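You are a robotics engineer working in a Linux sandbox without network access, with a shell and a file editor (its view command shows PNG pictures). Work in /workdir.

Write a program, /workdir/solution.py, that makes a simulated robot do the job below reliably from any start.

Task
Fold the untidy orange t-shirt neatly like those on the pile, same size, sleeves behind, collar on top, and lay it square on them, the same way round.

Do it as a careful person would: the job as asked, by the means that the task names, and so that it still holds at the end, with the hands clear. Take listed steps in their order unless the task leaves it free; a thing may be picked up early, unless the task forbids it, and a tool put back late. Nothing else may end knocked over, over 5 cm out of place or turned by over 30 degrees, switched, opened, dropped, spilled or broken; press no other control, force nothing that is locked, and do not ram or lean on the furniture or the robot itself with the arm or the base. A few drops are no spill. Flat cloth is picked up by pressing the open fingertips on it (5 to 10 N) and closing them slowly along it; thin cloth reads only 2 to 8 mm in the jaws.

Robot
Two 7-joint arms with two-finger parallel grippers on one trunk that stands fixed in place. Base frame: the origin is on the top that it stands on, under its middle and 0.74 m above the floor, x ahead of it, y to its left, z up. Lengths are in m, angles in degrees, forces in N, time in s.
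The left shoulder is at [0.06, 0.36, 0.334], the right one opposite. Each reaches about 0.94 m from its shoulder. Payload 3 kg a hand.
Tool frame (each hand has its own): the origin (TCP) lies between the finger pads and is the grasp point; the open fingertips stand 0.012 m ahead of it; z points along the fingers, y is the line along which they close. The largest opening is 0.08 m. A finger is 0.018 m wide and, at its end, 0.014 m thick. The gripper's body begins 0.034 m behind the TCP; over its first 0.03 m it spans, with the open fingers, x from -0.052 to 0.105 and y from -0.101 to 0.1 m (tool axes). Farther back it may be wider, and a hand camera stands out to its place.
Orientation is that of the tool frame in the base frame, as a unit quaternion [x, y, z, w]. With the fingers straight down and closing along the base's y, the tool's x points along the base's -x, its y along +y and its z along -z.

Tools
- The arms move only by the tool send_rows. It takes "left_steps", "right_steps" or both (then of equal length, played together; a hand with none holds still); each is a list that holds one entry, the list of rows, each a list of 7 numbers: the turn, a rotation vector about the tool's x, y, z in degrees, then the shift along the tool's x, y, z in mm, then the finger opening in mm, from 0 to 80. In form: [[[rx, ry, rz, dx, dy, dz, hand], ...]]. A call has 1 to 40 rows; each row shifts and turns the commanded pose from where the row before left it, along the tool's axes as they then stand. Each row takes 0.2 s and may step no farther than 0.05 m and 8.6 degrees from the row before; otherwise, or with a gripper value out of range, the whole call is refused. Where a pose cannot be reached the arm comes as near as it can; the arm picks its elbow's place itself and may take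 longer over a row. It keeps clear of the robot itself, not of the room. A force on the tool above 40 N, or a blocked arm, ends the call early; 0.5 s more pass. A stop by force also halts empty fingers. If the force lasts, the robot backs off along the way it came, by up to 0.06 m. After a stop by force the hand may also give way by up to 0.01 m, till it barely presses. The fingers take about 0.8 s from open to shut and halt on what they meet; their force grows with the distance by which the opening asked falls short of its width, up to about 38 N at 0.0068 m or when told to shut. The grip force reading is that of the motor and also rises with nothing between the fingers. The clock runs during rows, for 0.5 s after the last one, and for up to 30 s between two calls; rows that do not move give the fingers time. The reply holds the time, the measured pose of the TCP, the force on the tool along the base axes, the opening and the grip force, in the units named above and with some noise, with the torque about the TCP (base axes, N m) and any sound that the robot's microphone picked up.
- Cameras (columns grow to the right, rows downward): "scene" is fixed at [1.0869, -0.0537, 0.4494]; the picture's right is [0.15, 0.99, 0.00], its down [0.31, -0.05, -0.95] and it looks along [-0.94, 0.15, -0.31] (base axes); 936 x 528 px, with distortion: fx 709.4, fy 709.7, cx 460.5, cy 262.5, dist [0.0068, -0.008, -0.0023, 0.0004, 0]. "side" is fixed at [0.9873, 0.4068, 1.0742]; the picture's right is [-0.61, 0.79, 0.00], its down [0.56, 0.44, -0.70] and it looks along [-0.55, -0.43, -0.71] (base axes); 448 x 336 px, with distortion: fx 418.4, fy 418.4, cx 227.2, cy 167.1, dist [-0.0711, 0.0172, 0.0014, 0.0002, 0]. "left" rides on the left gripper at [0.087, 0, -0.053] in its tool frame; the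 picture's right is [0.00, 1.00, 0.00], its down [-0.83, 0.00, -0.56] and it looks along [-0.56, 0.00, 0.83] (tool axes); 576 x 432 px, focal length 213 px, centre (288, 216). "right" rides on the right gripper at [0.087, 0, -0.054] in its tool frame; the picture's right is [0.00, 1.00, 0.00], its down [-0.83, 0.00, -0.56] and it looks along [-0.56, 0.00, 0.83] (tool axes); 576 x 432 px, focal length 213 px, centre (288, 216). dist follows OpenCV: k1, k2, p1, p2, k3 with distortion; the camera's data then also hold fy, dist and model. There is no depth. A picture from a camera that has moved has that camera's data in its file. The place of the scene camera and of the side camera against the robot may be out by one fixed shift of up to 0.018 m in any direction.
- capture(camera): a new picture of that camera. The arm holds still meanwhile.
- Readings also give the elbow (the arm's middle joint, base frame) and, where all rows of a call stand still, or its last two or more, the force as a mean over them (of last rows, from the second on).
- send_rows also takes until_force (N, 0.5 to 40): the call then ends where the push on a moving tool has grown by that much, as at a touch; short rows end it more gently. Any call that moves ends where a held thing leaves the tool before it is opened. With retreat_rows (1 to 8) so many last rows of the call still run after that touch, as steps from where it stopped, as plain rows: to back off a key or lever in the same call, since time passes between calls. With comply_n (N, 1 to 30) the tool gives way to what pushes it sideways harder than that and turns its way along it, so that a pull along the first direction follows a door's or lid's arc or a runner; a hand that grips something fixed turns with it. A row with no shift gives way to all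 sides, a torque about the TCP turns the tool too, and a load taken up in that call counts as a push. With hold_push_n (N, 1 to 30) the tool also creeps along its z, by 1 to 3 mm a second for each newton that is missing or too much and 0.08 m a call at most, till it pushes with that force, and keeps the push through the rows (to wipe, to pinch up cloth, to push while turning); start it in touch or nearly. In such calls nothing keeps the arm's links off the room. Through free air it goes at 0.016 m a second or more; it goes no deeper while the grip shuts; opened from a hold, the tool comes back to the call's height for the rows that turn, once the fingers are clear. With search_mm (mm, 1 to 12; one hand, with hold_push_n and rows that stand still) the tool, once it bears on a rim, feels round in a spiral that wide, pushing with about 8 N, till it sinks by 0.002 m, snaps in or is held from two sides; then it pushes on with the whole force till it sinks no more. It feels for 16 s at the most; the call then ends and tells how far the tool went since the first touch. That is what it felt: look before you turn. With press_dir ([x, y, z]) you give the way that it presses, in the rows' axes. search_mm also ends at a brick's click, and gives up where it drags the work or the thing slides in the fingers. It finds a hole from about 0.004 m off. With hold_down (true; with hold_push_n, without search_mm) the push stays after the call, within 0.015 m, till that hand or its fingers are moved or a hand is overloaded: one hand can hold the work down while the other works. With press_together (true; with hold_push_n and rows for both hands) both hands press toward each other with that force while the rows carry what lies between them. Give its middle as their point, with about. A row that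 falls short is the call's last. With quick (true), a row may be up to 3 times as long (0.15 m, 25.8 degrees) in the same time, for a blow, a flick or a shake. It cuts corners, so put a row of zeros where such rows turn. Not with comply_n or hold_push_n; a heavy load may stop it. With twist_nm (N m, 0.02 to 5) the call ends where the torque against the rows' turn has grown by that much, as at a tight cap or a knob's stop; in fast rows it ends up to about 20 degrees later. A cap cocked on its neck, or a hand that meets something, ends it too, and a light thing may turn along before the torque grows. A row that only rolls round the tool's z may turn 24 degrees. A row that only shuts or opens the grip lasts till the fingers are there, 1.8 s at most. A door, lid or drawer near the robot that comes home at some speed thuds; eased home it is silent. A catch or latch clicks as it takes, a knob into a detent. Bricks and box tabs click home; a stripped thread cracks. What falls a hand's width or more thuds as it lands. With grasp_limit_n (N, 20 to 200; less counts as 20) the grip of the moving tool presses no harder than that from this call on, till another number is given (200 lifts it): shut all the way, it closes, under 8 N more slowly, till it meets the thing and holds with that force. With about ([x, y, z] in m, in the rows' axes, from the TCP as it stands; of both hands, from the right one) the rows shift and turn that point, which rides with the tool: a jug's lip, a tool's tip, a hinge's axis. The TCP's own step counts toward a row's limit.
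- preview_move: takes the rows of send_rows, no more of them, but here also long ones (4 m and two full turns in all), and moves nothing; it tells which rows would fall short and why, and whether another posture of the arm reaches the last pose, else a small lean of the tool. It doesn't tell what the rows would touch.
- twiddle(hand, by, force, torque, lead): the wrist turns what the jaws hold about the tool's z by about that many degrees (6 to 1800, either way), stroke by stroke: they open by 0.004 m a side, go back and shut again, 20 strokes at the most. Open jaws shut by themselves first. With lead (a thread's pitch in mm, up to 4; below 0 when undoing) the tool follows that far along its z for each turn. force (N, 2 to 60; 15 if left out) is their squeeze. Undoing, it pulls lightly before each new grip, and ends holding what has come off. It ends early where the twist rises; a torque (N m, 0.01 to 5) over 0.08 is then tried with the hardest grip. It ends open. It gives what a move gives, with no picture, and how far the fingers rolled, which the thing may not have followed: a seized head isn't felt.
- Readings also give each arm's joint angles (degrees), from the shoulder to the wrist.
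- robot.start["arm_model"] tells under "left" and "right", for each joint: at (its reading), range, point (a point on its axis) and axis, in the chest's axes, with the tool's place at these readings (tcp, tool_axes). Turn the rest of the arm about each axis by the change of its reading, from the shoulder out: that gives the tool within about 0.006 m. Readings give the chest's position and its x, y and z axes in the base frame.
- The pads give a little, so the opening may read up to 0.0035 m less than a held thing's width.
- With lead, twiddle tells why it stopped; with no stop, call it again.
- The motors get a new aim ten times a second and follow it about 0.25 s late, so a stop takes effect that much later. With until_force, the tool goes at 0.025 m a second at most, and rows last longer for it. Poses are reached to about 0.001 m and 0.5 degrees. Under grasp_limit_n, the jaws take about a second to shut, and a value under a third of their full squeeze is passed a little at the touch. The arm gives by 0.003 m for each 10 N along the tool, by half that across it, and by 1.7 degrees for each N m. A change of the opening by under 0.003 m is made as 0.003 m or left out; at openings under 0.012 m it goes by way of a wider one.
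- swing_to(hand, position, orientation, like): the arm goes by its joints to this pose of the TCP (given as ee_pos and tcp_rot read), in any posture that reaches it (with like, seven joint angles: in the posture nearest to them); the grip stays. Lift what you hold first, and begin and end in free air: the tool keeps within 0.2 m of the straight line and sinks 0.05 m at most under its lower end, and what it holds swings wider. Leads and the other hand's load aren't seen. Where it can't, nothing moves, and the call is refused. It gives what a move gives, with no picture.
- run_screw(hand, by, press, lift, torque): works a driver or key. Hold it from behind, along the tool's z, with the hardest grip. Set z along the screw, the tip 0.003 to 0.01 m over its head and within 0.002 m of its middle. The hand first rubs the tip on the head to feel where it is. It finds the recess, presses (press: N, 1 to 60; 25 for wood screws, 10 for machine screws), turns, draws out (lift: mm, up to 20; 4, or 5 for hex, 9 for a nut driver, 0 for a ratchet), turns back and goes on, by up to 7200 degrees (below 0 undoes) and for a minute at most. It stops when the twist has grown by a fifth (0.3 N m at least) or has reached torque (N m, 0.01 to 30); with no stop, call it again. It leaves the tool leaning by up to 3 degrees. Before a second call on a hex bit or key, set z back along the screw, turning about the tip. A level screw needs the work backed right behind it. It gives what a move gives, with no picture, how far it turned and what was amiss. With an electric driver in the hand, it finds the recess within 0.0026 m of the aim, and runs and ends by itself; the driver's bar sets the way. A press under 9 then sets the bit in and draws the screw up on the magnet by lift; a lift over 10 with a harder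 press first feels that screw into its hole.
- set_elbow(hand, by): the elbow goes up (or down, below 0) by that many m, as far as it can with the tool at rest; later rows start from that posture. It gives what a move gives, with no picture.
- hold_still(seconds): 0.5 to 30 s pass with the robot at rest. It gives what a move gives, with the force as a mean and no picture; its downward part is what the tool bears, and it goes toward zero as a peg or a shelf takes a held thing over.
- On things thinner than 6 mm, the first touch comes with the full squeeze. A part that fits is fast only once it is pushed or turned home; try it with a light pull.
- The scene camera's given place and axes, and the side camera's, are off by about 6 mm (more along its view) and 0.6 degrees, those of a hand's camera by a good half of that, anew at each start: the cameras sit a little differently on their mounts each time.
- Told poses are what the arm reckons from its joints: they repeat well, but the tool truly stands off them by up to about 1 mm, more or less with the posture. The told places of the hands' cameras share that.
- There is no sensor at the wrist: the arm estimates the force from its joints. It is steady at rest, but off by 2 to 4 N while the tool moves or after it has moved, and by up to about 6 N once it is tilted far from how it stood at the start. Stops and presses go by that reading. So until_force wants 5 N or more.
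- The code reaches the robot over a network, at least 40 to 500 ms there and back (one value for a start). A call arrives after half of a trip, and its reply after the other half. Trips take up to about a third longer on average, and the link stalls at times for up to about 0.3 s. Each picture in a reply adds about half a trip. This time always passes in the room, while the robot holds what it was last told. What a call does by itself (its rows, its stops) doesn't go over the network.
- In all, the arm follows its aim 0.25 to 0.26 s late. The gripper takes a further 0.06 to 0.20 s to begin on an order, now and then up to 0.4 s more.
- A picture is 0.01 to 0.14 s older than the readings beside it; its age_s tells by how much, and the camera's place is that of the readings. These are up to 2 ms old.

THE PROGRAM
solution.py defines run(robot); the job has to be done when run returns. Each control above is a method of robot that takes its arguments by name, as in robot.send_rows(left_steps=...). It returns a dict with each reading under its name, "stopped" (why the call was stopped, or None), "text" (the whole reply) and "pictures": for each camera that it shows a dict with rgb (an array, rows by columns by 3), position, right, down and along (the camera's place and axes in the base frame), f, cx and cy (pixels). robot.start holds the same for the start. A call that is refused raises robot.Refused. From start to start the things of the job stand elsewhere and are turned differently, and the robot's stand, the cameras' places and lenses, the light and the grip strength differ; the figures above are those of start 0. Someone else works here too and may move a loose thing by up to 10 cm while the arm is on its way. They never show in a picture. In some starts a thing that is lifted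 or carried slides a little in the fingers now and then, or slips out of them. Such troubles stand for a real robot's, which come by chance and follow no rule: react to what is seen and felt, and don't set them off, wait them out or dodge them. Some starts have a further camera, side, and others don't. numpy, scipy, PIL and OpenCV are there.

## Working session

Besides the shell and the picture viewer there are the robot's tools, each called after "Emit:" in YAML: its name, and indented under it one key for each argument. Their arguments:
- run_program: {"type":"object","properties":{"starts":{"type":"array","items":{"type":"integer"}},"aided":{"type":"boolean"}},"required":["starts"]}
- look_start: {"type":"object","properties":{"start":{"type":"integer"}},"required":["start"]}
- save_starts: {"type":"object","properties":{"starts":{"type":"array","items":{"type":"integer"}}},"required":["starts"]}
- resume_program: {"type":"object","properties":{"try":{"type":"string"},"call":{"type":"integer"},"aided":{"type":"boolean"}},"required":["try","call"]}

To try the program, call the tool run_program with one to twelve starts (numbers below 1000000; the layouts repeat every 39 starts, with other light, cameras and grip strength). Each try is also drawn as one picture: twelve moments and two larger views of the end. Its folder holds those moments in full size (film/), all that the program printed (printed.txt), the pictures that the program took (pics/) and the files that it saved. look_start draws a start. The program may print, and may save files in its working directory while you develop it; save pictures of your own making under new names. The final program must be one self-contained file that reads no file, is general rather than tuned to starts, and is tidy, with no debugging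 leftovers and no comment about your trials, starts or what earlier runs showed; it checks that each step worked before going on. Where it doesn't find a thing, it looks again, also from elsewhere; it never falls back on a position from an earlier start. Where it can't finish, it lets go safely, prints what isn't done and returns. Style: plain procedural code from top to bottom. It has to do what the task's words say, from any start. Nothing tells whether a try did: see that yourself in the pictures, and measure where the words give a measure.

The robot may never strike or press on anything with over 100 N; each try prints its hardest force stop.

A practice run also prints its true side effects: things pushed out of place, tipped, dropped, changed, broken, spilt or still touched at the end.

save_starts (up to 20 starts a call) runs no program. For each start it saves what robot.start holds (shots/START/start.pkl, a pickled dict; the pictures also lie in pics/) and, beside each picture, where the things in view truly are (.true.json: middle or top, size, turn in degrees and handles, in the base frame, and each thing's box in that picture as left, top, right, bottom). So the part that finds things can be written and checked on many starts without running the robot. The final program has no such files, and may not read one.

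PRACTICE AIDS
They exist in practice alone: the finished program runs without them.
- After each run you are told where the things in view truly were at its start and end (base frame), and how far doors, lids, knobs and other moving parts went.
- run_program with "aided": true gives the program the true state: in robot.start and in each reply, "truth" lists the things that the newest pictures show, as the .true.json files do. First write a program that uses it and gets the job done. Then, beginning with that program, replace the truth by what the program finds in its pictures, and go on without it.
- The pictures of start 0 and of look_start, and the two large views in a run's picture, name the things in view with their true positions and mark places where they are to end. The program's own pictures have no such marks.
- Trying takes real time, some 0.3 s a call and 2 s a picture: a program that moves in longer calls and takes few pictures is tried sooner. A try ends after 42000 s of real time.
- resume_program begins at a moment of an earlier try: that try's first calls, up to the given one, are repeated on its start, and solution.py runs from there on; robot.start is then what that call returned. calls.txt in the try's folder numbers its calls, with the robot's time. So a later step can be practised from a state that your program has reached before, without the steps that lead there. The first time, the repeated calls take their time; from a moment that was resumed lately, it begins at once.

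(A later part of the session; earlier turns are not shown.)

```bash
cd /workdir; sed -n 1,380p dev/main.py
```

```text
"""Folds the untidy orange t-shirt like those on the pile and lays it on them.

The shirt is hung by its hem and drawn face down over the table's edge, its sleeves are stroked out,
both sides are folded in, the hem is folded to the collar, and the packet is turned over onto the pile
and patted flat.
Places on the shirt are given as s, from the hem toward the collar, and t, to the left of its middle.
"""
import cv2
import numpy as np
from scipy.optimize import least_squares
from scipy.spatial.transform import Rotation as Rot

SIDE = {"left": 1, "right": -1}
OTHER = {"left": "right", "right": "left"}
ROOM = 0.229                      # least distance from shoulder to wrist that the elbow allows with ease
CAMERA = [0.087, 0, -0.053]       # a hand's camera in its tool frame
CORNER = np.array([0.0, -0.48])   # corner of the plan views
GRID = 0.001                      # their pixel
BODY, LENGTH, SPAN = 0.32, 0.44, 0.25   # the flat shirt's width, length and reach of a sleeve from its middle
HEM = np.array([0.115, 0.007])    # the flat shirt's hem is to lie here, where both arms reach round the robot's post
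GRIP = 0.068                      # the folded shirt is held this far to each side of its middle
HELD = 0.0012                     # jaws that read less than this are empty
state = {}


class Trouble(Exception):
    """A step did not go as planned."""


# ---------------------------------------------------------------- geometry

def unit(v):
    return np.array(v, float) / np.linalg.norm(v)


def heading(v):
    return np.degrees(np.arctan2(v[1], v[0]))


def way_at(degrees):
    return np.array([np.cos(np.radians(degrees)), np.sin(np.radians(degrees))])


def leftward(v):
    return np.array([-v[1], v[0]])


def at(frame, s, t):
    return frame[0] + s * frame[1] + t * leftward(frame[1])


def local(frame, points):
    return (points - frame[0]) @ frame[1], (points - frame[0]) @ leftward(frame[1])


def line(points, toward):
    """The straight line through the points, as a frame that points this way."""
    fit = cv2.fitLine(points.astype(np.float32), cv2.DIST_HUBER, 0.001, 1e-5, 1e-5).ravel().astype(float)
    return fit[2:], fit[:2] * np.sign(fit[:2] @ toward)


def area(outline):
    return cv2.contourArea((1000 * outline).astype(np.float32)) / 1e6


def centre(outline):
    m = cv2.moments((1000 * outline).astype(np.float32))
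    return np.array([m["m10"], m["m01"]]) / m["m00"] / 1000


def hull(outline):
    corners = cv2.convexHull(outline.astype(np.float32))[:, 0].astype(float)
    return np.vstack([np.linspace(a, b, 1 + int(np.linalg.norm(b - a) / GRID), endpoint=False)
                      for a, b in zip(corners, np.roll(corners, -1, axis=0))])


def oblong(outline, toward, straight):
    """Frame in the middle of an outline's near end, and its width; its sides run straight for that long."""
    fits = []
    for a in heading(toward) + np.arange(-30, 30, 0.25):
        frame = np.zeros(2), way_at(a)
        s, t = local(frame, outline)
        band = t[(s > s.min() + 0.03) & (s < s.min() + straight)]
        sides = band[band < band.mean()], band[band > band.mean()]
        low, high = map(np.median, sides)
        end = s[(s < s.min() + 0.06) & (np.abs(t - (low + high) / 2) < 0.4 * (high - low))]
        if len(end):
            fits.append((sum(np.abs(v - np.median(v)).mean() for v in sides),
                         (at(frame, np.median(end), (low + high) / 2), frame[1]), high - low))
    if not fits:
        raise Trouble("the shirt has no straight sides")
    return min(fits, key=lambda fit: fit[0])[1:]


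# ---------------------------------------------------------------- moving

def down(yaw=0.0, pitch=0.0, dx=0.0, dy=0.0):
    """Fingers down at this yaw, pitched about the closing line, the wrist leant toward +x and +y."""
    return (Rot.from_rotvec([-dy, dx, 0], degrees=True) * Rot.from_euler("z", yaw, degrees=True)
            * Rot.from_quat([0, 1, 0, 0]) * Rot.from_euler("y", pitch, degrees=True))


def shoulder(hand):
    return np.array([0.06, 0.36 * SIDE[hand], 0.334])


def room(hand, p, r):
    """Distance from shoulder to wrist."""
    v = shoulder(hand) - p
    along = v @ r.apply([0, 0, 1])
    return np.hypot(np.sqrt(v @ v - along ** 2) - 0.088, along + 0.207)


def eased(hand, p, r):
    """The orientation, leant away from the shoulder as far as the elbow needs."""
    away = unit((p - shoulder(hand))[:2])
    for lean in np.arange(0, 50, 0.5):
        leant = Rot.from_rotvec([-lean * away[1], lean * away[0], 0], degrees=True) * r
        if room(hand, p, leant) >= ROOM - 0.008:
            break
    return leant


def tips(xy, height, r, opening):
    """The pose in which the lowest corner of the fingertips stands at this height."""
    y = opening / 2000 + 0.014
    drop = -r.apply([[a, b, 0.012] for a in (-0.009, 0.009) for b in (-y, y)])[:, 2].min()
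    height += AIR  # DBG
    return np.array([*xy, height + drop]), r, opening


def raised(pose, by):
    return pose[0] + [0, 0, by], pose[1], pose[2]


def measured(hand):
    return np.array(state["reply"][hand + "_ee_pos"], float), Rot.from_quat(state["reply"][hand + "_tcp_rot"])


def settle(*hands):
    """Takes the measured pose as the one that the next rows start from."""
    for h in hands:
        state["aim"][h] = (*measured(h), state["aim"][h][2])


def between(poses, goals, step, turn):
    """Evenly spaced poses, for all hands together, from poses up to goals."""
    turns = {h: (poses[h][1].inv() * g[1]).as_rotvec() for h, g in goals.items()}
    n = max(max(np.linalg.norm(g[0] - poses[h][0]) / step, np.degrees(np.linalg.norm(turns[h])) / turn)
            for h, g in goals.items())
    n = max(1, int(np.ceil(n - 1e-6)))
    return [{h: (poses[h][0] + k / n * (g[0] - poses[h][0]), poses[h][1] * Rot.from_rotvec(k / n * turns[h]), g[2])
             for h, g in goals.items()} for k in range(1, n + 1)]


def calls(step, ways):
    """The rows that take the hands through waypoints (place, orientation, opening); None keeps a value."""
    last = {h: state["aim"][h] for h in ways}
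    poses = [last]
    for k in range(len(next(iter(ways.values())))):
        goals = {}
        for h, way in ways.items():
            p, r, opening = [old if new is None else new for old, new in zip(last[h], way[k])]
            goals[h] = np.array(p, float), r, opening
        for row in between(last, goals, step[k] if isinstance(step, list) else step, 8.0):
            poses += between(poses[-1], {h: (p, eased(h, p, r), w) for h, (p, r, w) in row.items()}, 0.0495, 8.5)
        last = goals
    for first in range(0, len(poses) - 1, 40):
        part = poses[first:first + 41]
        yield part[-1], {h + "_steps": [[[*map(float, (a[h][1].inv() * b[h][1]).as_rotvec(degrees=True)),
                                          *map(float, 1000 * a[h][1].inv().apply(b[h][0] - a[h][0])), float(b[h][2])]
                                         for a, b in zip(part, part[1:])]] for h in ways}


def go(step=0.048, **ways):
    """Moves the named hands through their waypoints, by so many m a row."""
    for end, steps in calls(step, ways):
        reply = state["reply"] = state["robot"].send_rows(**steps)
        state["aim"].update(end)
        if reply["stopped"] or "out of reach" in reply["text"]:
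            show("STOP")  # DBG
            settle(*ways)
            raise Trouble(reply["stopped"] or "a pose is out of reach")


def ready(**poses):
    """Swings the hands, one after the other, to these poses in free air, with the forearms turned outward."""
    for h, (p, r, opening) in poses.items():
        r = eased(h, np.array(p), r)
        swing = -SIDE[h] * heading(p - shoulder(h))
        roll = (SIDE[h] * (heading(r.apply([0, 1, 0])) - 90) + 270) % 360 - 270
        try:
            state["reply"] = state["robot"].swing_to(hand=h, position=[*map(float, p)], orientation=r.as_quat().tolist(),
                                                     like=[float(swing - 10), 5, 5, 165, -30, 0, float(swing + 25 + roll)])
            settle(h)
            show("ready", [h])  # DBG
        except state["robot"].Refused as refusal:
            print("Going there by rows:", refusal)
            go(**{h: [(p, r, opening)]})


def reachable(**ways):
    text = state["robot"].preview_move(**next(calls(0.048, ways))[1])["text"]
    if "fall short" in text: log("preview", text[:260])  # DBG
    return "fall short" not in text


def holding(least=HELD):
    if AIR: return True  # DBG
    return all(state["reply"][h + "_width"] >= least for h in SIDE)


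# ---------------------------------------------------------------- seeing

def capture():
    return snap("left", state.get("tag", ""))  # DBG
    return state["robot"].capture(camera="left")["pictures"]["left"]


def look(x, y, yaw=0.0, lean=0.0):
    """A picture from the left hand's camera, held high over this place, with the right hand out of its way."""
    r = down(yaw, 34, lean)
    poses = {"right": (np.array([0.45, -0.40, 0.28]), down(0, 20), 80), "left": ([x, y, 0.42] - r.apply(CAMERA), r, 80)}
    ways = {h: [pose] for h, pose in poses.items()}
    if not reachable(**ways):
        ready(**poses)
    go(**ways)
    return capture()


def lens(picture, mount):
    """Place and axes of the camera, with the error of its mount taken out."""
    axes = np.array([picture["right"], picture["down"], picture["along"]])
    return picture["position"] + mount[:3] @ axes, Rot.from_rotvec(mount[3:]).as_matrix() @ axes


def plan(picture, z):
    """The level plane at this height as seen straight from above; rows run along x and columns along y."""
    place, axes = lens(picture, state["mount"])
    x, y = np.meshgrid(CORNER[0] + GRID * np.arange(660), CORNER[1] + GRID * np.arange(1200), indexing="ij")
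    rays = (np.stack([x, y, np.full_like(x, z)], -1) - place) @ axes.T
    pixels = picture["f"] * rays[..., :2] / np.maximum(rays[..., 2:], 1e-3) + [picture["cx"] - 0.5, picture["cy"] - 0.5]
    view = cv2.remap(np.asarray(picture["rgb"]), pixels.astype(np.float32), None, cv2.INTER_LINEAR)
    return cv2.GaussianBlur(view.astype(np.float32), (0, 0), 1.2) + 2


def orange(view):
    r, g, b = cv2.split(view)
    rough = (g < 0.66 * r) & (b < 0.55 * r)
    core = cv2.erode(rough.astype(np.float32), np.ones((9, 9)))
    level = cv2.blur((r - g) * core, (61, 61)) / (cv2.blur(core, (61, 61)) + 1e-4)
    mask = (rough & (r - g > 0.55 * level)).astype(np.uint8)
    return cv2.morphologyEx(mask, cv2.MORPH_CLOSE, cv2.getStructuringElement(cv2.MORPH_ELLIPSE, (9, 9)))


def outlines(mask, least):
    """The outlines of a mask's patches over that area, largest first, in the base frame."""
    found = cv2.findContours(mask.astype(np.uint8), cv2.RETR_EXTERNAL, cv2.CHAIN_APPROX_NONE)[0]
    return sorted((c[:, 0, ::-1] * GRID + CORNER for c in found if cv2.contourArea(c) * GRID ** 2 > least),
                  key=area, reverse=True)


def filled(outline, view):
    points = np.round((outline - CORNER)[:, ::-1] / GRID).astype(np.int32)
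    return cv2.fillPoly(np.zeros(view.shape[:2], np.uint8), [points], 1)


def badge(view, outline, least):
    """The middle of the pale print on the chest, if that much of it shows inside the outline."""
    inside = cv2.erode(filled(outline, view), np.ones((7, 7))) > 0
    pale = view[..., 1] / view[..., 0]
    found = outlines(inside & (pale > np.median(pale[inside]) + 0.15), least)
    return centre(found[0]) if found else None


def pile_in(picture, z):
    """The outline of a shirt that lies folded and face up, and the middle of its print."""
    view = plan(picture, z)
    for outline in outlines(orange(view), 0.02):
        mark = badge(view, outline, 0.0025)
        if mark is not None:
            return outline, mark
    return None


def over_pile(z, *first):
    """Looks for the pile from one place after the other."""
    for x, y in (*first, (0.40, 0.42), (0.42, 0.55), (0.40, 0.22), (0.40, 0.0)):
        picture = look(x, y)
        if pile_in(picture, z):
            return picture
    raise Trouble("the pile is not in sight")


def measure_pile(picture, z):
    """The pile's frame, in the middle of its folded edge and pointing to the collar, and its measures."""
    outline, mark = pile_in(picture, z - 0.004)
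    frame, width = oblong(hull(outline), centre(outline) - mark, 0.17)
    length = local(frame, outline)[0].max()
    log("pile", frame[0], heading(frame[1]), "w", width, "l", length, "z", z, "mark", np.array(local(frame, mark)))  # DBG
    return {"frame": frame, "width": width, "length": length, "top": z, "mark": mark, "middle": at(frame, length / 2, 0)}


def table_edge(picture):
    """The x of the table's front edge, where the colour changes all across the view."""
    first, middle = round((0.42 - CORNER[0]) / GRID), round((picture["position"][1] - CORNER[1]) / GRID)
    view = plan(picture, 0)[first:first + 170, max(0, middle - 400):middle + 200]
    blue = np.percentile(view[..., 2] / view.sum(2), 75, axis=1)
    return 0.42 + GRID * (3 + np.argmax(np.abs(blue[6:] - blue[:-6])))


def see_shirt(z, x=0.40):
    """The outline of the shirt on the table, and whether a good part of its print shows."""
    for dx, dy in ((0, 0), (0.04, -0.05), (0, 0.12)):
        view = plan(look(x + dx, state["lane"] + dy), z)
        found = [c for c in outlines(orange(view), 0.025) if np.linalg.norm(centre(c) - state["pile"]["middle"]) > 0.17]
        if found:
            outline = min(found, key=lambda c: np.linalg.norm(centre(c) - [0.3, state["lane"]]))
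            state["seen"] = outline, z
            if AIR: return air_outline(outline)  # DBG
            return outline, badge(view, outline, 0.0006) is not None
    raise Trouble("the shirt is not in sight")


def still_there(xy):
    """Whether the cloth round this place lies as it did at the last look."""
    outline, z = state["seen"]
    view = plan(capture(), z)
    turn = np.linspace(0, 2 * np.pi, 40)
    near = filled(xy + 0.05 * np.c_[np.cos(turn), np.sin(turn)], view)
    was, now = filled(outline, view) & near, orange(view) & near
    log("overlap", float((was & now).sum() / max(1, (was | now).sum())))  # DBG
    if AIR: return True  # DBG
    return (was & now).sum() > 0.5 * (was | now).sum()


# ---------------------------------------------------------------- handling cloth

def let_go(away=(0, 0), opening=28):
    """Opens the fingers of both hands a little and takes them this way and straight up, till clinging cloth drops off."""
    go(step=0.015, **{h: [(None, None, opening)] + [(pose[0] + [*away, z], None, None) for z in (0.015, 0.13)]
                      for h, pose in state["aim"].items()})


def pinch(choices, sweeps, check, inward=(0, 0), least=HELD):
    """Pinches the cloth at the first choice of poses that the arms reach; tells whether both hands hold it.

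    The hands come down from the side of inward. One that is named in sweeps moves that way while it shuts,
    so that its leading finger stands still on the cloth and the other one gathers the edge up against it.
    """
    side = np.array([*inward, 0])
    for grips in choices:
        ways = {h: [(p + side + [0, 0, 0.06], r, w)] + [raised((p, r, w), z) for z in (0.022, 0.005, 0)]
                for h, (p, r, w) in grips.items()}
        if reachable(**{h: way + [(way[-1][0] - 0.1 * side, None, None)] for h, way in ways.items()}):
            break
    else:
        raise Trouble("the cloth is out of reach")
    try:
        go(**{h: way[:1] for h, way in ways.items()})
        if check and not still_there(grips["left"][0][:2]):
            print("The cloth has moved; looking again.")
            return False
        go(step=0.03, **{h: way[1:2] for h, way in ways.items()})
        settle(*SIDE)
        go(step=[0.009, 0.0025], **{h: way[2:] for h, way in ways.items()})
        show("down")  # DBG
        shut = {}
        for h, (p, _, opening) in grips.items():
            p = p + [0, 0, 0.0003 * max(0, state["reply"][h + "_ft_force"][2] - 9)]
            sweep = np.array([*sweeps.get(h, (0, 0)), 0]) * opening / 2000
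            shut[h] = [(p + sweep * (q - 0.2), None, opening * max(0, 1 - q))
                       for q in ((0.2, 0.4, 0.6, 0.8, 1, 1.2, 1.2) if sweeps else (1,))]
        go(**shut)
        show("shut")  # DBG
        if holding(least):
            return True
        print("Too little cloth in the fingers; pinching again.")
    except Trouble as trouble:
        print("Pinching again:", trouble)
```

```bash
cd /workdir; sed -n 380,760p dev/main.py
```

```text
        print("Pinching again:", trouble)
    log("PINCH FAILED")  # DBG
    let_go(inward)
    return False


def carry(*legs):
    """Takes pinched cloth along legs, each a list of (m a row, poses of both hands); tells whether it arrived.

    The hold is checked after every leg. If a hand has lost it, the cloth is laid back where it was.
    """
    path = [{h: raised(pose, 0.004) for h, pose in state["aim"].items()}]
    for leg in legs:
        done = len(path) - 1
        path += [poses for _, poses in leg]
        try:
            go(step=[step for step, _ in leg], **{h: [poses[h] for _, poses in leg] for h in SIDE})
            show("over")  # DBG
            if holding():
                continue
            print("The cloth slipped from the fingers; laying it back.")
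        except Trouble as trouble:
            print("Laying the cloth back:", trouble)
        log("FOLD FAILED")  # DBG
        done += np.argmin([np.linalg.norm(poses["left"][0] - measured("left")[0]) for poses in path[done:]])
        go(step=0.035, **{h: [poses[h] for poses in path[:max(1, done)][::-1]] for h in SIDE})
        let_go()
        return False
    return True


# ---------------------------------------------------------------- the steps

def survey():
    """Finds the pile and the table's edge. The pile's print, seen from four sides, also trues the camera."""
    state["tag"] = "survey"  # DBG
    for _ in range(3):
        first = over_pile(0.055)
        mark = pile_in(first, 0.055)[1]
        sights = []
        for picture in [first] + [look(mark[0] + dx, mark[1] + dy, yaw, lean) for dx, dy, yaw, lean in
                                  ((0.02, -0.02, 70, 0), (0.14, -0.04, 0, 25), (0, -0.16, -80, 0))]:
            found = pile_in(picture, 0.055)
            if found:
                place, axes = lens(picture, state["mount"])
                sights.append((picture, unit(axes @ ([*found[1], 0.055] - place))))

        def misses(x):
            errors = [x[:3] / 0.004, x[3:6] / 0.006]
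            for picture, ray in sights:
                place, axes = lens(picture, x[:6])
                errors.append(np.cross(ray @ axes, x[6:] - place) / 0.0005)
            return np.concatenate(errors)

        fit = least_squares(misses, [0] * 6 + [*mark, 0.055], x_scale=0.001)
        log("mount", fit.x, fit.cost, len(sights))  # DBG
        if len(sights) >= 3 and fit.cost < 30:
            state["mount"] = fit.x[:6]
            state["pile"] = measure_pile(first, fit.x[8])
            state["edge"] = table_edge(first)
            state["strip"] = state["pile"]["width"] - 0.002
            state["lane"] = min(0.0, state["pile"]["middle"][1] - 0.405)
            log("edge", state["edge"], "lane", state["lane"])  # DBG
            return
    raise Trouble("the pile could not be measured")


def hem_of_untidy(outline):
    """A frame along the hem, from the corner at the tip of the diagonal fold to the one that lies on the chest."""
    tip = outline[np.argmax(np.linalg.norm(outline - centre(outline), axis=1))]
    inward = unit(centre(outline) - tip)
    far = np.linalg.norm(outline - tip, axis=1)
    sides = [(sign * local((tip, inward), outline)[1] > 0) & (far > 0.04) for sign in (1, -1)]
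    sides.sort(key=lambda side: np.sum(np.abs(local(line(outline[side & (far < 0.17)], inward), outline)[1]) < 0.005))
    seam, fold = line(outline[sides[0] & (far < 0.17)], inward), line(outline[sides[1] & (far < 0.33)], inward)
    corner = at(fold, -local(seam, fold[0])[1] / (fold[1] @ leftward(seam[1])), 0)
    hem = leftward(seam[1]) * np.sign(leftward(seam[1]) @ fold[1])
    log("untidy", area(outline), corner, heading(2 * (hem @ fold[1]) * fold[1] - hem), float(seam[1] @ fold[1]))  # DBG
    if not 0.2 < seam[1] @ fold[1] < 0.75 or np.linalg.norm(corner - tip) > 0.04:
        raise Trouble("the corners of the hem can't be made out")
    return corner, 2 * (hem @ fold[1]) * fold[1] - hem


def spread():
    """Hangs the shirt by the corners of its hem and draws it face down over the table's edge."""
    state["tag"] = "untidy"  # DBG
    for attempt in range(4):
        hem = hem_of_untidy(see_shirt(0.008, 0.36)[0])
        corner, tip = at(hem, BODY - 0.0175, -0.002), at(hem, 0.008, -0.004)
        check_hem(corner, tip)  # DBG
        a = heading(hem[1])
        sweep = way_at(a + 125)
        yaw = np.clip(heading(tip - shoulder("left")[:2]), a - 20, a + 20)
        tilt = next((t for t in range(60) if room("left", np.array([*tip, 0.016]), down(yaw, t)) >= ROOM), 60)
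        ready(left=([0.40, 0.25, 0.22], down(yaw * 0.7, tilt * 0.5), 40), right=([0.42, -0.20, 0.22], down(a + 180), 27))
        choices = [{"right": tips(corner - 0.0135 * sweep, 0.0045, down(a + 215), 27),
                    "left": tips(tip + along * hem[1], 0.0018, down(yaw, tilt + more), 40)}
                   for more, along in ((0, 0), (5, 0.002), (8, 0.007), (11, 0.010), (13, 0.015), (15, 0.020))]
        if pinch(choices[attempt:], {"right": sweep}, attempt < 3, inward=(0.02, -0.02)) and hang_and_draw(hem):
            tipped = Rot.from_rotvec([0, 8, 0], degrees=True)
            go(step=0.02, **{h: [(None, None, 30), (p + [-0.005, 0, 0.03], tipped * r, None), (p + [0.05, 0, 0.07], None, None)]
                             for h, (p, r, _) in state["aim"].items()})
            return
    raise Trouble("the hem could not be held")


def hang_and_draw(hem):
    """Lifts the pinched hem till the shirt hangs free, drapes it over the table's edge and draws it toward the robot."""
    half, edge = np.linalg.norm((state["aim"]["left"][0] - state["aim"]["right"][0])[:2]) / 2, state["edge"]
    near = 0.145 if edge > 0.5 else 0.137
    lane = HEM, unit([0.44, state["lane"]] - HEM)

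    def hold(x, z, slope=0.0, yaw=0.0, lean=0.0):
        """The hem across the lane; with a slope its left end is lower, so that the left sleeve swings out."""
        middle = at(lane, (x - HEM[0]) / lane[1][0], 0), way_at(heading(lane[1]) + yaw)
        z += AIR  # DBG
        return {h: (np.array([*at(middle, 0, sign * half), z - sign * slope]),
                    down(heading(middle[1]) - 90 * sign, 0, lean, -0.55 * sign * lean), 0) for h, sign in SIDE.items()}

    lifted = {h: (p + [*(0.02 * leftward(hem[1])), 0.045], r, 0) for h, (p, r, _) in state["aim"].items()}
    return carry([(0.02, lifted)],
                 [(0.035, hold(0.37, 0.28, 0.045)), (0.03, hold(0.40, 0.50, 0.045))],
                 [(0.03, hold(edge + 0.055, 0.50, 0.045)), (0.04, hold(edge + 0.055, 0.33, 0.045)),
                  (0.03, hold(edge - 0.17, 0.27, 0.045)), (0.03, hold(near + 0.10, 0.195, 0, -3)),
                  (0.03, hold(near + 0.033, 0.093, 0, -3, 12)), (0.03, hold(near + 0.015, 0.03, 0, -3, 18)),
                  (0.01, hold(near, 0.024, 0, -3, 20))])


def cuff_tip(outline, frame, sign):
    """s and |t| of the outermost corner of the sleeve on this side."""
    s, t = local(frame, outline)
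    k = np.argmax(np.where((s > 0.26) & (s < 0.38), 0.1 * s + sign * t, -1))
    return np.array([s[k], sign * t[k]])


def see_flat():
    """Outline and frame of the shirt, which must lie open and face down."""
    outline, face_up = see_shirt(0.003)
    frame, width = oblong(outline, [1, 0], 0.21)
    length = local(frame, outline)[0].max()
    log("flat", frame[0], heading(frame[1]), "w", width, "l", length, face_up, cuff_tip(outline, frame, -1), cuff_tip(outline, frame, 1))  # DBG
    if face_up or abs(width - BODY) > 0.035 or length < min(LENGTH, state["edge"] - frame[0][0]) - 0.035:
        raise Trouble("the shirt does not lie open and face down")
    left, right = (cuff_tip(outline, frame, sign) for sign in (1, -1))
    if left[1] + right[1] > 2 * SPAN - 0.004:
        frame = frame[0], unit(at(frame, left[0], (left[1] - right[1]) / 2) - frame[0])
    return outline, frame


def smooth_sleeves():
    """Strokes out a sleeve that is turned over or pleated, while the other hand holds the shirt down."""
    state["tag"] = "flat"  # DBG
    pile = state["pile"]
    for attempt, stroke in enumerate(((0.06, 0.005, 0.003), (0.10, 0.004, 0.002), None)):
        outline, frame = see_flat()
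        short = [h for h in ("right", "left") if cuff_tip(outline, frame, SIDE[h])[1] < SPAN - 0.012]
        if AIR and not attempt: short = ["right", "left"]  # DBG
        if not short or not stroke:
            return outline, frame
        a, (begin, high, low) = heading(frame[1]), stroke
        for hand in short:
            sign, other = SIDE[hand], OTHER[hand]
            reach = SPAN + 0.005
            if hand == "left":
                reach = min(reach, pile["middle"][1] - pile["width"] / 2 - 0.025 - at(frame, 0.3, 0)[1])
            hold = tips(at(frame, 0.32, -sign * 0.09), 0, down(a + sign * 90), 50)
            first, middle, last = (tips(at(frame, s, sign * t), z, down(a - sign * 90, pitch), 50) for s, t, z, pitch in
                                   ((0.315, begin, high, 10), (0.295, 0.18, low, 20), (0.275, reach, low, 28)))
            both = {other: hold, hand: first}
            go(step=[0.048, 0.03], **{h: [raised(pose, 0.07), raised(pose, 0.022)] for h, pose in both.items()})
            settle(*SIDE)
            go(step=[0.009, 0.003], **{h: [raised(pose, 0.005), pose] for h, pose in both.items()})
            show("hold")  # DBG
            go(step=[0.018, 0.015, 0.025, 0.048], **{hand: [middle, last, raised(last, 0.025), raised(last, 0.09)],
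                                                     other: [hold, hold, raised(hold, 0.025), raised(hold, 0.07)]})


def see_half():
    """Outline and frame of the shirt with its right side folded in; the frame's axis is that of the strip to be."""
    outline = see_shirt(0.004)[0]
    frame, width = oblong(outline, [1, 0], 0.21)
    s, t = local(frame, outline)
    side = outline[(s > 0.02) & (s < min(0.38, state["edge"] - frame[0][0])) & (t < 0)]
    fold = line(side, frame[1])
    log("half", frame[0], heading(frame[1]), heading(fold[1]), "w", width, "rough", np.abs(local(fold, side)[1]).max())  # DBG
    if abs(width - (BODY + state["strip"]) / 2) > 0.035 or np.abs(local(fold, side)[1]).max() > 0.03:
        raise Trouble("the right side is not folded in straight")
    return outline, (at(fold, local(fold, frame[0])[0], state["strip"] / 2), fold[1])


def fold_side(near, see, turn, spare):
    """Folds one side in: the hand on that side takes the cuff, the other one the side seam by the hem.

    The hand at the cuff is turned by so many degrees, to be clear of what lies beside it, and ends turned
    the other way, as the cuff does. It stops short of the cuff's mirror image by spare, which the bend takes up.
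    """
    sign, far = SIDE[near], OTHER[near]
    for attempt in range(4):
        outline, frame = see()
        state["tag"] = "side" + near  # DBG
        a, across = heading(frame[1]), sign * leftward(frame[1])
        s, t = local(frame, outline)
        seam = np.median(sign * t[(s > 0.03) & (s < 0.1) & (sign * t > 0)]) - 0.008 - 0.002 * attempt
        cuff = cuff_tip(outline, frame, sign) - 0.003 * (1 + attempt)
        log("side", near, "seam", seam, "cuff", cuff, frame[0], a)  # DBG
        go(**{near: [([*at(frame, 0.36, sign * 0.26), 0.2], down(a, 30), 30)],
              far: [([*at(frame, 0.2, -sign * 0.08), 0.2], down(a + sign * 110), 30)]})
        choices = [{near: tips(at(frame, cuff[0], sign * cuff[1]), 0.0012, down(a - sign * turn, 30), 28 + 6 * attempt),
                    far: tips(at(frame, up, sign * seam), 0.0012, down(a + sign * 179, -lean), 36 + 4 * attempt)}
                   for up, lean in ((0.04, 0), (0.055, 0), (0.07, 0), (0.075, 15), (0.085, 28), (0.11, 28))]
        done = pinch(choices[attempt:], {near: way_at(a - sign * (90 + turn)), far: -across}, attempt < 3)
        if done:
            arc = []
            for q in np.linspace(0, np.pi, 13)[1:]:
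                share, poses = (1 - np.cos(q)) / 2, {}
                for h, less, twist in ((near, spare, 2 * sign * turn), (far, 0, 0)):
                    p, r, _ = state["aim"][h]
                    flap = sign * local(frame, p[:2])[1] - state["strip"] / 2
                    place = [*(p[:2] - across * share * (2 * flap - less)), 0.014 + 0.018 * share + 0.8 * flap * np.sin(q)]
                    place[2] += AIR  # DBG
                    poses[h] = np.array(place), Rot.from_euler("z", twist * share, degrees=True) * r, 0
                arc.append((0.048, poses))
            done = carry(arc)
        if done:
            let_go(opening=26)
        go(**{near: [([*at(frame, 0.36, sign * 0.15), 0.2], down(a, 30), 80)],
              far: [([*at(frame, 0.22, -sign * 0.12), 0.2], down(a + sign * 110), 80)]})
        state["tag"] = "folded" + near if done else "flat" if near == "right" else "foldedright"  # DBG
        if done:
            return
    raise Trouble(f"the {near} side could not be held")


def fold_right():
    fold_side("right", smooth_sleeves, 0, 0.024)


def fold_left():
    fold_side("left", see_half, 30, 0.008)


def halve():
    """Folds the hem up to the collar. The hands are toed in as far as their rear ends need to clear the robot's post."""
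    for attempt in range(4):
        outline = see_shirt(0.006)[0]
        frame, width = oblong(outline, [1, 0], 0.34)
        s, t = local(frame, outline)
        log("strip", frame[0], heading(frame[1]), "w", width, "l", s.max(), "out", np.abs(t).max() - width / 2, profile(outline, frame))  # DBG
        if abs(width - state["strip"]) > 0.035 or np.abs(t).max() > width / 2 + 0.04 or s.max() < 0.33:
            raise Trouble("the sides are not folded in evenly")
        state["tag"] = "halve"  # DBG
        a, along = heading(frame[1]), frame[1]
        inset, opening, half = 0.008 + 0.003 * attempt, 36 + 6 * attempt, max(GRIP, width / 2 - 0.02)
        choices = [{h: tips(at(frame, inset + deeper, sign * (half + toe / 2000)), 0.002, down(a - sign * (90 + toe)), opening)
                    for h, sign in SIDE.items()}
                   for toe, deeper in ((2, 0), (6, 0), (10, 0), (12, 0.007), (12, 0.015), (12, 0.03))]
        ready(**{h: ([*at(frame, 0.2, sign * 0.14), 0.18], down(a - sign * 90), opening) for h, sign in SIDE.items()})
        if not pinch(choices[attempt:], dict.fromkeys(SIDE, along), attempt < 3, inward=0.06 * along):
            continue
        travel = 2 * (LENGTH - state["pile"]["length"] - local(frame, state["aim"]["left"][0][:2])[0]) - 0.036
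        arc = []
        for q in np.linspace(0, np.pi, 18)[1:]:
            share = (1 - np.cos(q)) / 2
            height = 0.017 + 0.025 * share + 0.14 * np.sin(q)
            tipped = Rot.from_euler("y", 5 * np.sin(q) - 15 * share ** 4, degrees=True)
            height += AIR  # DBG
            arc.append((0.048, {h: (np.array([*(p[:2] + share * travel * along), height]), tipped * r, 0)
                                for h, (p, r, _) in state["aim"].items()}))
        if carry(arc[:4], arc[4:]):
            let_go(0.01 * along, 30)
            state["tag"] = "packet"  # DBG
            return
    raise Trouble("the hem could not be held")


def stack():
    """Pinches the packet at its folded edge and turns it over onto the pile."""
    for attempt in range(4):
        state["tag"] = "pile"  # DBG
        top = state["pile"]["top"]
        state["pile"] = measure_pile(over_pile(top, state["pile"]["middle"] + [0.03, 0]), top)
        state["tag"] = "packet"  # DBG
        outline = see_shirt(0.014, 0.42)[0]
        frame, width = oblong(outline, [1, 0], 0.14)
        s, t = local(frame, outline)
        log("packet", frame[0], heading(frame[1]), "w", width, "l", s.max(), "out", np.abs(t).max() - width / 2, profile(outline, frame))  # DBG
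        if s.max() > state["pile"]["length"] + 0.05 or np.ptp(t) > state["pile"]["width"] + 0.06:
            raise Trouble("the shirt is not folded in half")
        state["tag"] = "last"  # DBG
        a, inset, opening = heading(frame[1]), 0.012 + 0.004 * attempt, 40 + 8 * attempt
        choices = [{h: tips(at(frame, inset, sign * GRIP), 0.002, down(a - sign * 90, sign - 6 - more, -5), opening)
                    for h, sign in SIDE.items()} for more in (0, 4, 8)]
        ready(**{h: raised(pose, 0.06) for h, pose in choices[0].items()})
        if pinch(choices, {}, attempt < 3, least=0.004 if attempt < 2 else HELD) and lay(frame):
            return
    raise Trouble("the folded shirt could not be held")


def lay(frame):
    """Hangs the packet over the pile's collar and draws it out to the pile's folded edge; tells whether it got there."""
    pile = state["pile"]
    outward, top, half = -pile["frame"][1], pile["top"], GRIP + 0.002
    top += AIR  # DBG
    held = local(frame, state["aim"]["left"][0][:2])[0]
    lean, shift = (50, 0) if pile["middle"][0] > 0.3 else (65, -0.010)
    back, end, pitch = 0.214 + shift, 0.009 + held + shift, {"left": -8, "right": -32}

    def over(s, z, tilt, share):
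        return {h: (np.array([*at(pile["frame"], s, -sign * half), top + z]),
                    down(heading(outward) - sign * 90, pitch[h] * share, *(tilt * outward)), 0) for h, sign in SIDE.items()}

    lifted = {h: (np.array([*at(frame, 0.03, sign * GRIP), 0.08]), state["aim"][h][1], 0) for h, sign in SIDE.items()}
    hung = {h: (np.array([*at(frame, 0.10, 0.04 + sign * half), top + 0.265]), down(heading(frame[1]) - sign * 90, pitch[h] / 2), 0)
            for h, sign in SIDE.items()}
    if not carry([(0.02, lifted)], [(0.03, hung), (0.035, over(0.065, 0.265, 30, 0.7)), (0.03, over(back, 0.255, lean, 0.7))]):
        return False
    show("above"); snap("scene", "above")  # DBG
    path = over(back, 0.204 - held, lean, 0.7), over((back + end) / 2 - 0.012, 0.124, lean / 2 + 15, 0.85), over(end, 0.04, 30, 1)
    go(step=[0.015, 0.02, 0.02], **{h: [poses[h] for poses in path] for h in SIDE})
    show("end")  # DBG
    path = over(end, 0.04, 30, 1), over(end - 0.025, 0.06, 30, 1), over(end - 0.03, 0.145, 30, 1)
    go(step=0.015, **{h: [(*poses[h][:2], 36) for poses in path] for h in SIDE})
    go(right=[([0.45, 0.0, 0.28], down(45, 10), 80)])
    snap("scene", "laid")  # DBG
    return True


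def pat_flat():
    """Pats the shirt down on the pile, row by row from the collar to the folded edge."""
    pile = state["pile"]
    places = [at(pile["frame"], s, t * (-1) ** k) for k, s in enumerate((0.145, 0.105, 0.065, 0.025)) for t in (-0.045, 0, 0.045)]
    upright = down(heading(-pile["frame"][1]), 20)
    presses = [tips(xy, pile["top"] + 0.013, eased("left", np.array([*xy, pile["top"] + 0.05]), upright), 30) for xy in places]
    go(left=[raised(state["aim"]["left"], 0.01), raised(presses[0], 0.09)])
    go(step=[0.04, 0.012, 0.012, 0.03] * len(presses),
       left=[raised(press, z) for press in presses for z in (0.033, 0, 0, 0.03)])
    go(left=[raised(presses[-1], 0.12)])


def inspect():
    """Makes sure that the pile has grown by a shirt that lies face up, with its edges on those of the others."""
    state["tag"] = "done"  # DBG
    pile = state["pile"]
    z = pile["top"] + 0.02
    pictures = [over_pile(z, pile["middle"] + shift) for shift in ([0.03, -0.16], [0.03, 0])]
    (_, before), (outline, mark) = (pile_in(picture, z) for picture in pictures)
    base = (np.array(pictures[1]["position"]) - pictures[0]["position"])[:2]
    grown = 0.02 + (pictures[1]["position"][2] - z) * ((before - mark) @ base) / max(base @ base, 1e-4)
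    log("grown", float(grown)); finale(pictures[1])  # DBG
    if grown < 0.01:
        raise Trouble("the pile is no higher than before")
    s, t = local(pile["frame"], outline)
    beyond = max(-s.min(), s.max() - pile["length"], np.abs(t).max() - pile["width"] / 2)
    along, aside = local((pile["mark"], pile["frame"][1]), mark)
    if beyond > 0.025 or abs(aside) > 0.025 or not -0.02 < along < 0.04:
        raise Trouble(f"the shirt stands out by {100 * beyond:.1f} cm and its print is {100 * np.hypot(along, aside):.1f} cm off")


def run(robot):
    state.update(robot=robot, reply=robot.start, mount=np.zeros(6), aim={})
    for h in SIDE:
        state["aim"][h] = (*measured(h), round(1000 * robot.start[h + "_width"]))
    choose(robot)  # DBG
    steps = [(survey, "measure the pile"), (spread, "spread the shirt"), (fold_right, "fold in its right side"),
             (fold_left, "fold in its left side"), (halve, "halve it"), (stack, "lay it on the pile"),
             (pat_flat, "pat it flat"), (inspect, "make it square with the pile")]
    for k, (step, _) in enumerate(steps):
        try:
            step()
        except Exception as trouble:   # a shape that the geometry can't cope with also ends with the hands clear
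            log("NOT DONE", traceback.format_exc()[-900:])  # DBG
            print(f"Not done: {', '.join(what for _, what in steps[k:])} ({trouble}).")
            try:
                settle(*SIDE)
                let_go(opening=50)
            except (Trouble, robot.Refused) as other:
                print("The hands could not be lifted clear:", other)
            return
    print("The shirt lies folded on the pile.")
```

Emit:
resume_program:
  try: "042_start132"
  call: 87
  aided: true

```text
start 132: the program ran to its end; ended at 222 s after 23 calls; force stops 0; side effects: none; picture: runs/044_start132/film.png
truly, at the start (base frame, m): orange t-shirt middle [0.281, -0.043, 0.006], its own corners (two of the hem, then the upper outer ends) [[0.267, -0.103, 0.013], [0.174, 0.205, 0.013], [0.263, -0.065, 0.017], [0.363, -0.046, 0.021]], the middle of its top edge [0.252, -0.228, 0.002], 60% lying open; folded orange t-shirt middle [0.323, 0.432, 0.052], turned 90.0 degrees; folded orange t-shirt middle [0.31, 0.433, 0.031], turned 91.0 degrees; folded orange t-shirt middle [0.319, 0.43, 0.01], turned 89.0 degrees
truly, at the end (base frame, m): orange t-shirt middle [0.333, 0.435, 0.073], its own corners (two of the hem, then the upper outer ends) [[0.231, 0.389, 0.07], [0.223, 0.475, 0.068], [0.323, 0.377, 0.071], [0.309, 0.478, 0.075]], the middle of its top edge [0.218, 0.453, 0.069], 27% lying open; folded orange t-shirt middle [0.323, 0.432, 0.052], turned 90.0 degrees; folded orange t-shirt middle [0.31, 0.433, 0.031], turned 91.0 degrees; folded orange t-shirt middle [0.319, 0.43, 0.01], turned 89.0 degrees
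```

```bash
cd /workdir; ls runs/044_start132 runs/044_start132/pics; cat runs/044_start132/log.txt | cut -c1-420; cat dev/x5.py dev/x5s.py
```

```text
runs/044_start132:
calls.txt
film
film.png
log.txt
pics
printed.txt
s01_g1_scene.json
s01_g1_scene.png
s02_g2_scene.json
s02_g2_scene.png
s03_above_scene.json
s03_above_scene.png
s04_g3_scene.json
s04_g3_scene.png
s05_g4_scene.json
s05_g4_scene.png
s06_g5_scene.json
s06_g5_scene.png
s07_laid_scene.json
s07_laid_scene.png
s08__left.json
s08__left.png
s09__left.json
s09__left.png
solution.py

runs/044_start132/pics:
113_scene.json
113_scene.png
115_scene.json
115_scene.png
116_scene.json
116_scene.png
118_scene.json
118_scene.png
120_scene.json
120_scene.png
122_scene.json
122_scene.png
123_scene.json
123_scene.png
126_left.json
126_left.png
136_left.json
136_left.png
GO 1
    truth {'centre': [0.424, 0.007, 0.027], 'top_z': 0.088, 'own_corners': [[0.53, -0.014, 0.005], [0.536, 0.039, 0.007], [0.423, -0.052, 0.021], [0.431, 0.042, 0.019]], 'lies_open': 0.22, 'neck': [0.523, 0.021, 0.002]}
# over t=172.0 real=1715 
    l [0.3635, 0.0722, 0.0762] e [-1.5, 1.2, -3.8] F [-2.3, -2.4, -0.7] w 0.0067 34.7 [20, 12, 18, 156, -23, 6, -31]
    r [0.3639, -0.0661, 0.0771] e [-1.1, -1.1, -2.9] F [-1.2, 3.0, -1.4] w 0.0065 34.5 [23, 12, 16, 156, -16, 4, -35]
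GO 2
    truth {'centre': [0.205, 0.435, 0.224], 'top_z': 0.319, 'own_corners': [[0.218, 0.396, 0.112], [0.211, 0.475, 0.106], [0.21, 0.376, 0.215], [0.202, 0.476, 0.204]], 'lies_open': 0.08, 'neck': [0.197, 0.454, 0.114]}
# over t=178.7 real=1942 
    l [0.2129, 0.5002, 0.3082] e [-3.2, 0.4, -2.8] F [-0.1, -5.0, -0.3] w 0.0063 35.3 [-17, -28, -9, 151, -16, 105, -107]
    r [0.2162, 0.3582, 0.3105] e [-0.8, -1.6, -0.5] F [-2.3, 1.6, 0.1] w 0.0061 35.2 [30, 45, 52, 85, 23, 57, -22]
# above t=178.7 real=1942 
    l [0.2129, 0.5002, 0.3082] e [-3.2, 0.4, -2.8] F [-0.1, -5.0, -0.3] w 0.0063 35.3 [-17, -28, -9, 151, -16, 105, -107]
    r [0.2162, 0.3582, 0.3105] e [-0.8, -1.6, -0.5] F [-2.3, 1.6, 0.1] w 0.0061 35.2 [30, 45, 52, 85, 23, 57, -22]
    truth {'centre': [0.206, 0.435, 0.224], 'top_z': 0.319, 'own_corners': [[0.221, 0.396, 0.112], [0.212, 0.474, 0.106], [0.212, 0.376, 0.215], [0.204, 0.476, 0.204]], 'lies_open': 0.08, 'neck': [0.198, 0.454, 0.114]}
GO 3
    truth {'centre': [0.329, 0.436, 0.076], 'top_z': 0.106, 'own_corners': [[0.229, 0.393, 0.07], [0.222, 0.475, 0.069], [0.321, 0.378, 0.072], [0.306, 0.475, 0.074]], 'lies_open': 0.25, 'neck': [0.216, 0.455, 0.07]}
# end t=184.2 real=2142 
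    l [0.4057, 0.5013, 0.0926] e [-2.0, 0.2, -3.4] F [-0.6, -2.5, 0.8] w 0.0063 35.0 [-13, 14, -8, 139, -1, 58, -108]
    r [0.4075, 0.3597, 0.0945] e [-1.1, -1.4, -1.5] F [-2.4, 1.7, 1.2] w 0.0061 35.1 [34, 67, 39, 69, 11, 42, -41]
GO 4
    truth {'centre': [0.33, 0.435, 0.075], 'top_z': 0.097, 'own_corners': [[0.229, 0.393, 0.07], [0.222, 0.475, 0.069], [0.321, 0.377, 0.072], [0.306, 0.475, 0.074]], 'lies_open': 0.26, 'neck': [0.216, 0.454, 0.069]}
GO 5
    truth {'centre': [0.333, 0.435, 0.073], 'top_z': 0.091, 'own_corners': [[0.231, 0.389, 0.07], [0.223, 0.475, 0.068], [0.323, 0.377, 0.071], [0.309, 0.478, 0.075]], 'lies_open': 0.27, 'neck': [0.218, 0.453, 0.069]}

def run(robot):
    global go
    state.update(robot=robot, reply=robot.start, mount=MOUNT, aim={}, pile=PILE)
    for h in SIDE:
        state["aim"][h] = (*measured(h), 0)
    plain = go
    def watched(step=0.048, **ways):
        plain(step, **ways); state["n"] = state.get("n", 0) + 1; log("GO", state["n"]); snap("scene", "g%d" % state["n"])
    go = watched
    lay(FRAME)
    go = plain
    look(*(PILE["middle"] + [0.03, 0]))
    pat_flat()
    look(*(PILE["middle"] + [0.03, 0]))
from numpy import array
PILE={'frame': (array([0.430542, 0.431293]), array([-0.999976, -0.006898])), 'width': np.float64(0.17763386203538978), 'length': np.float64(0.21423542204111296), 'top': np.float64(0.05600454167302994), 'mark': array([0.364681, 0.429592]), 'middle': array([0.323427, 0.430554])}
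FRAME=(array([0.335, 0.003]), array([1., 0.]))
MOUNT=array([-0.001396,  0.000594, -0.000528,  0.000431,  0.000483,  0.003925])
```

View /workdir/runs/044_start132/film.png

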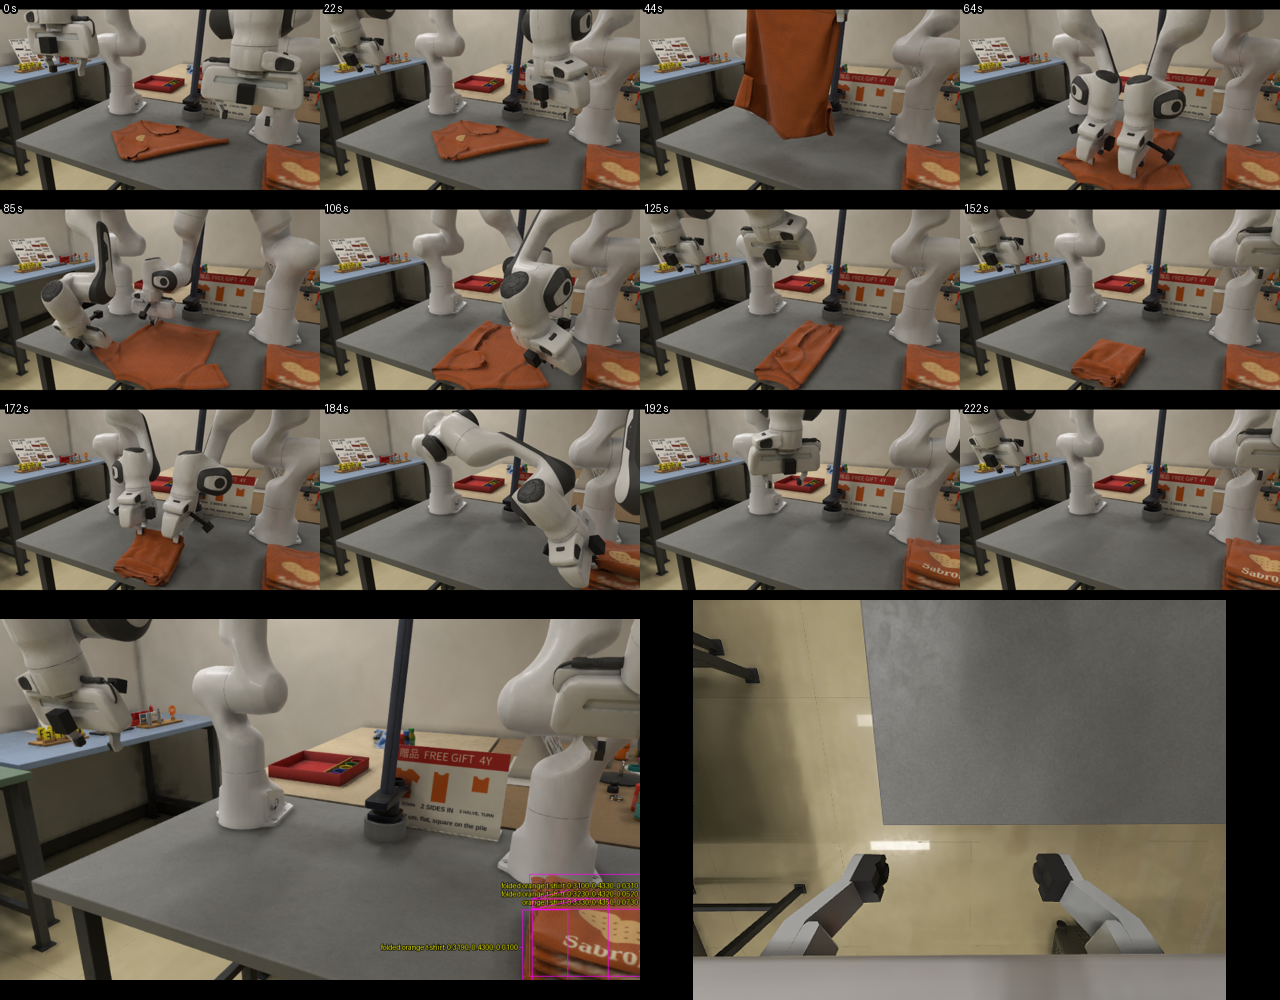

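```bash
cd /workdir; cat dev/seq.py; ls keep/042 keep/042/*132* | head -60; python3 dev/seq.py keep/042/*132 keep/042/*129 keep/042/*130
```

```text
import sys,glob,cv2,numpy as np
sys.path.insert(0,'dev'); from u import *
ims=[]
for d in sys.argv[1:]:
    fs=sorted(glob.glob(d+'/*_left.png'))[5:]
    P=[(f,load(f)) for f in fs]
    P=[(f,p) for f,p in P if abs(p['position'][2]-0.42)<0.01 and p['position'][1]<0.1 and p['position'][0]>0.38]
    for f,p in ([P[0]]*4+P)[-4:]:
        im=ortho(p,0.006,(0.07,0.59),(-0.29,0.29),0.00125,False); cv2.putText(im,d[-3:]+' '+f[-12:-9],(5,18),0,0.6,(0,255,255),2); ims.append(im)
sheet(ims,4,'v/a.png')
keep/042:
129
130
131
132
133
134
135
136
137
138
139
140

keep/042/132:
000_left.json
000_left.png
003_left.json
003_left.png
007_left.json
007_left.png
010_left.json
010_left.png
014_left.json
014_left.png
017_left.json
017_left.png
024_left.json
024_left.png
038_left.json
038_left.png
046_left.json
046_left.png
051_left.json
051_left.png
063_left.json
063_left.png
068_left.json
068_left.png
080_left.json
080_left.png
086_left.json
086_left.png
097_left.json
097_left.png
100_left.json
100_left.png
106_left.json
106_left.png
126_left.json
126_left.png
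129_left.json
129_left.png
calls.txt
film.png
printed.txt
```

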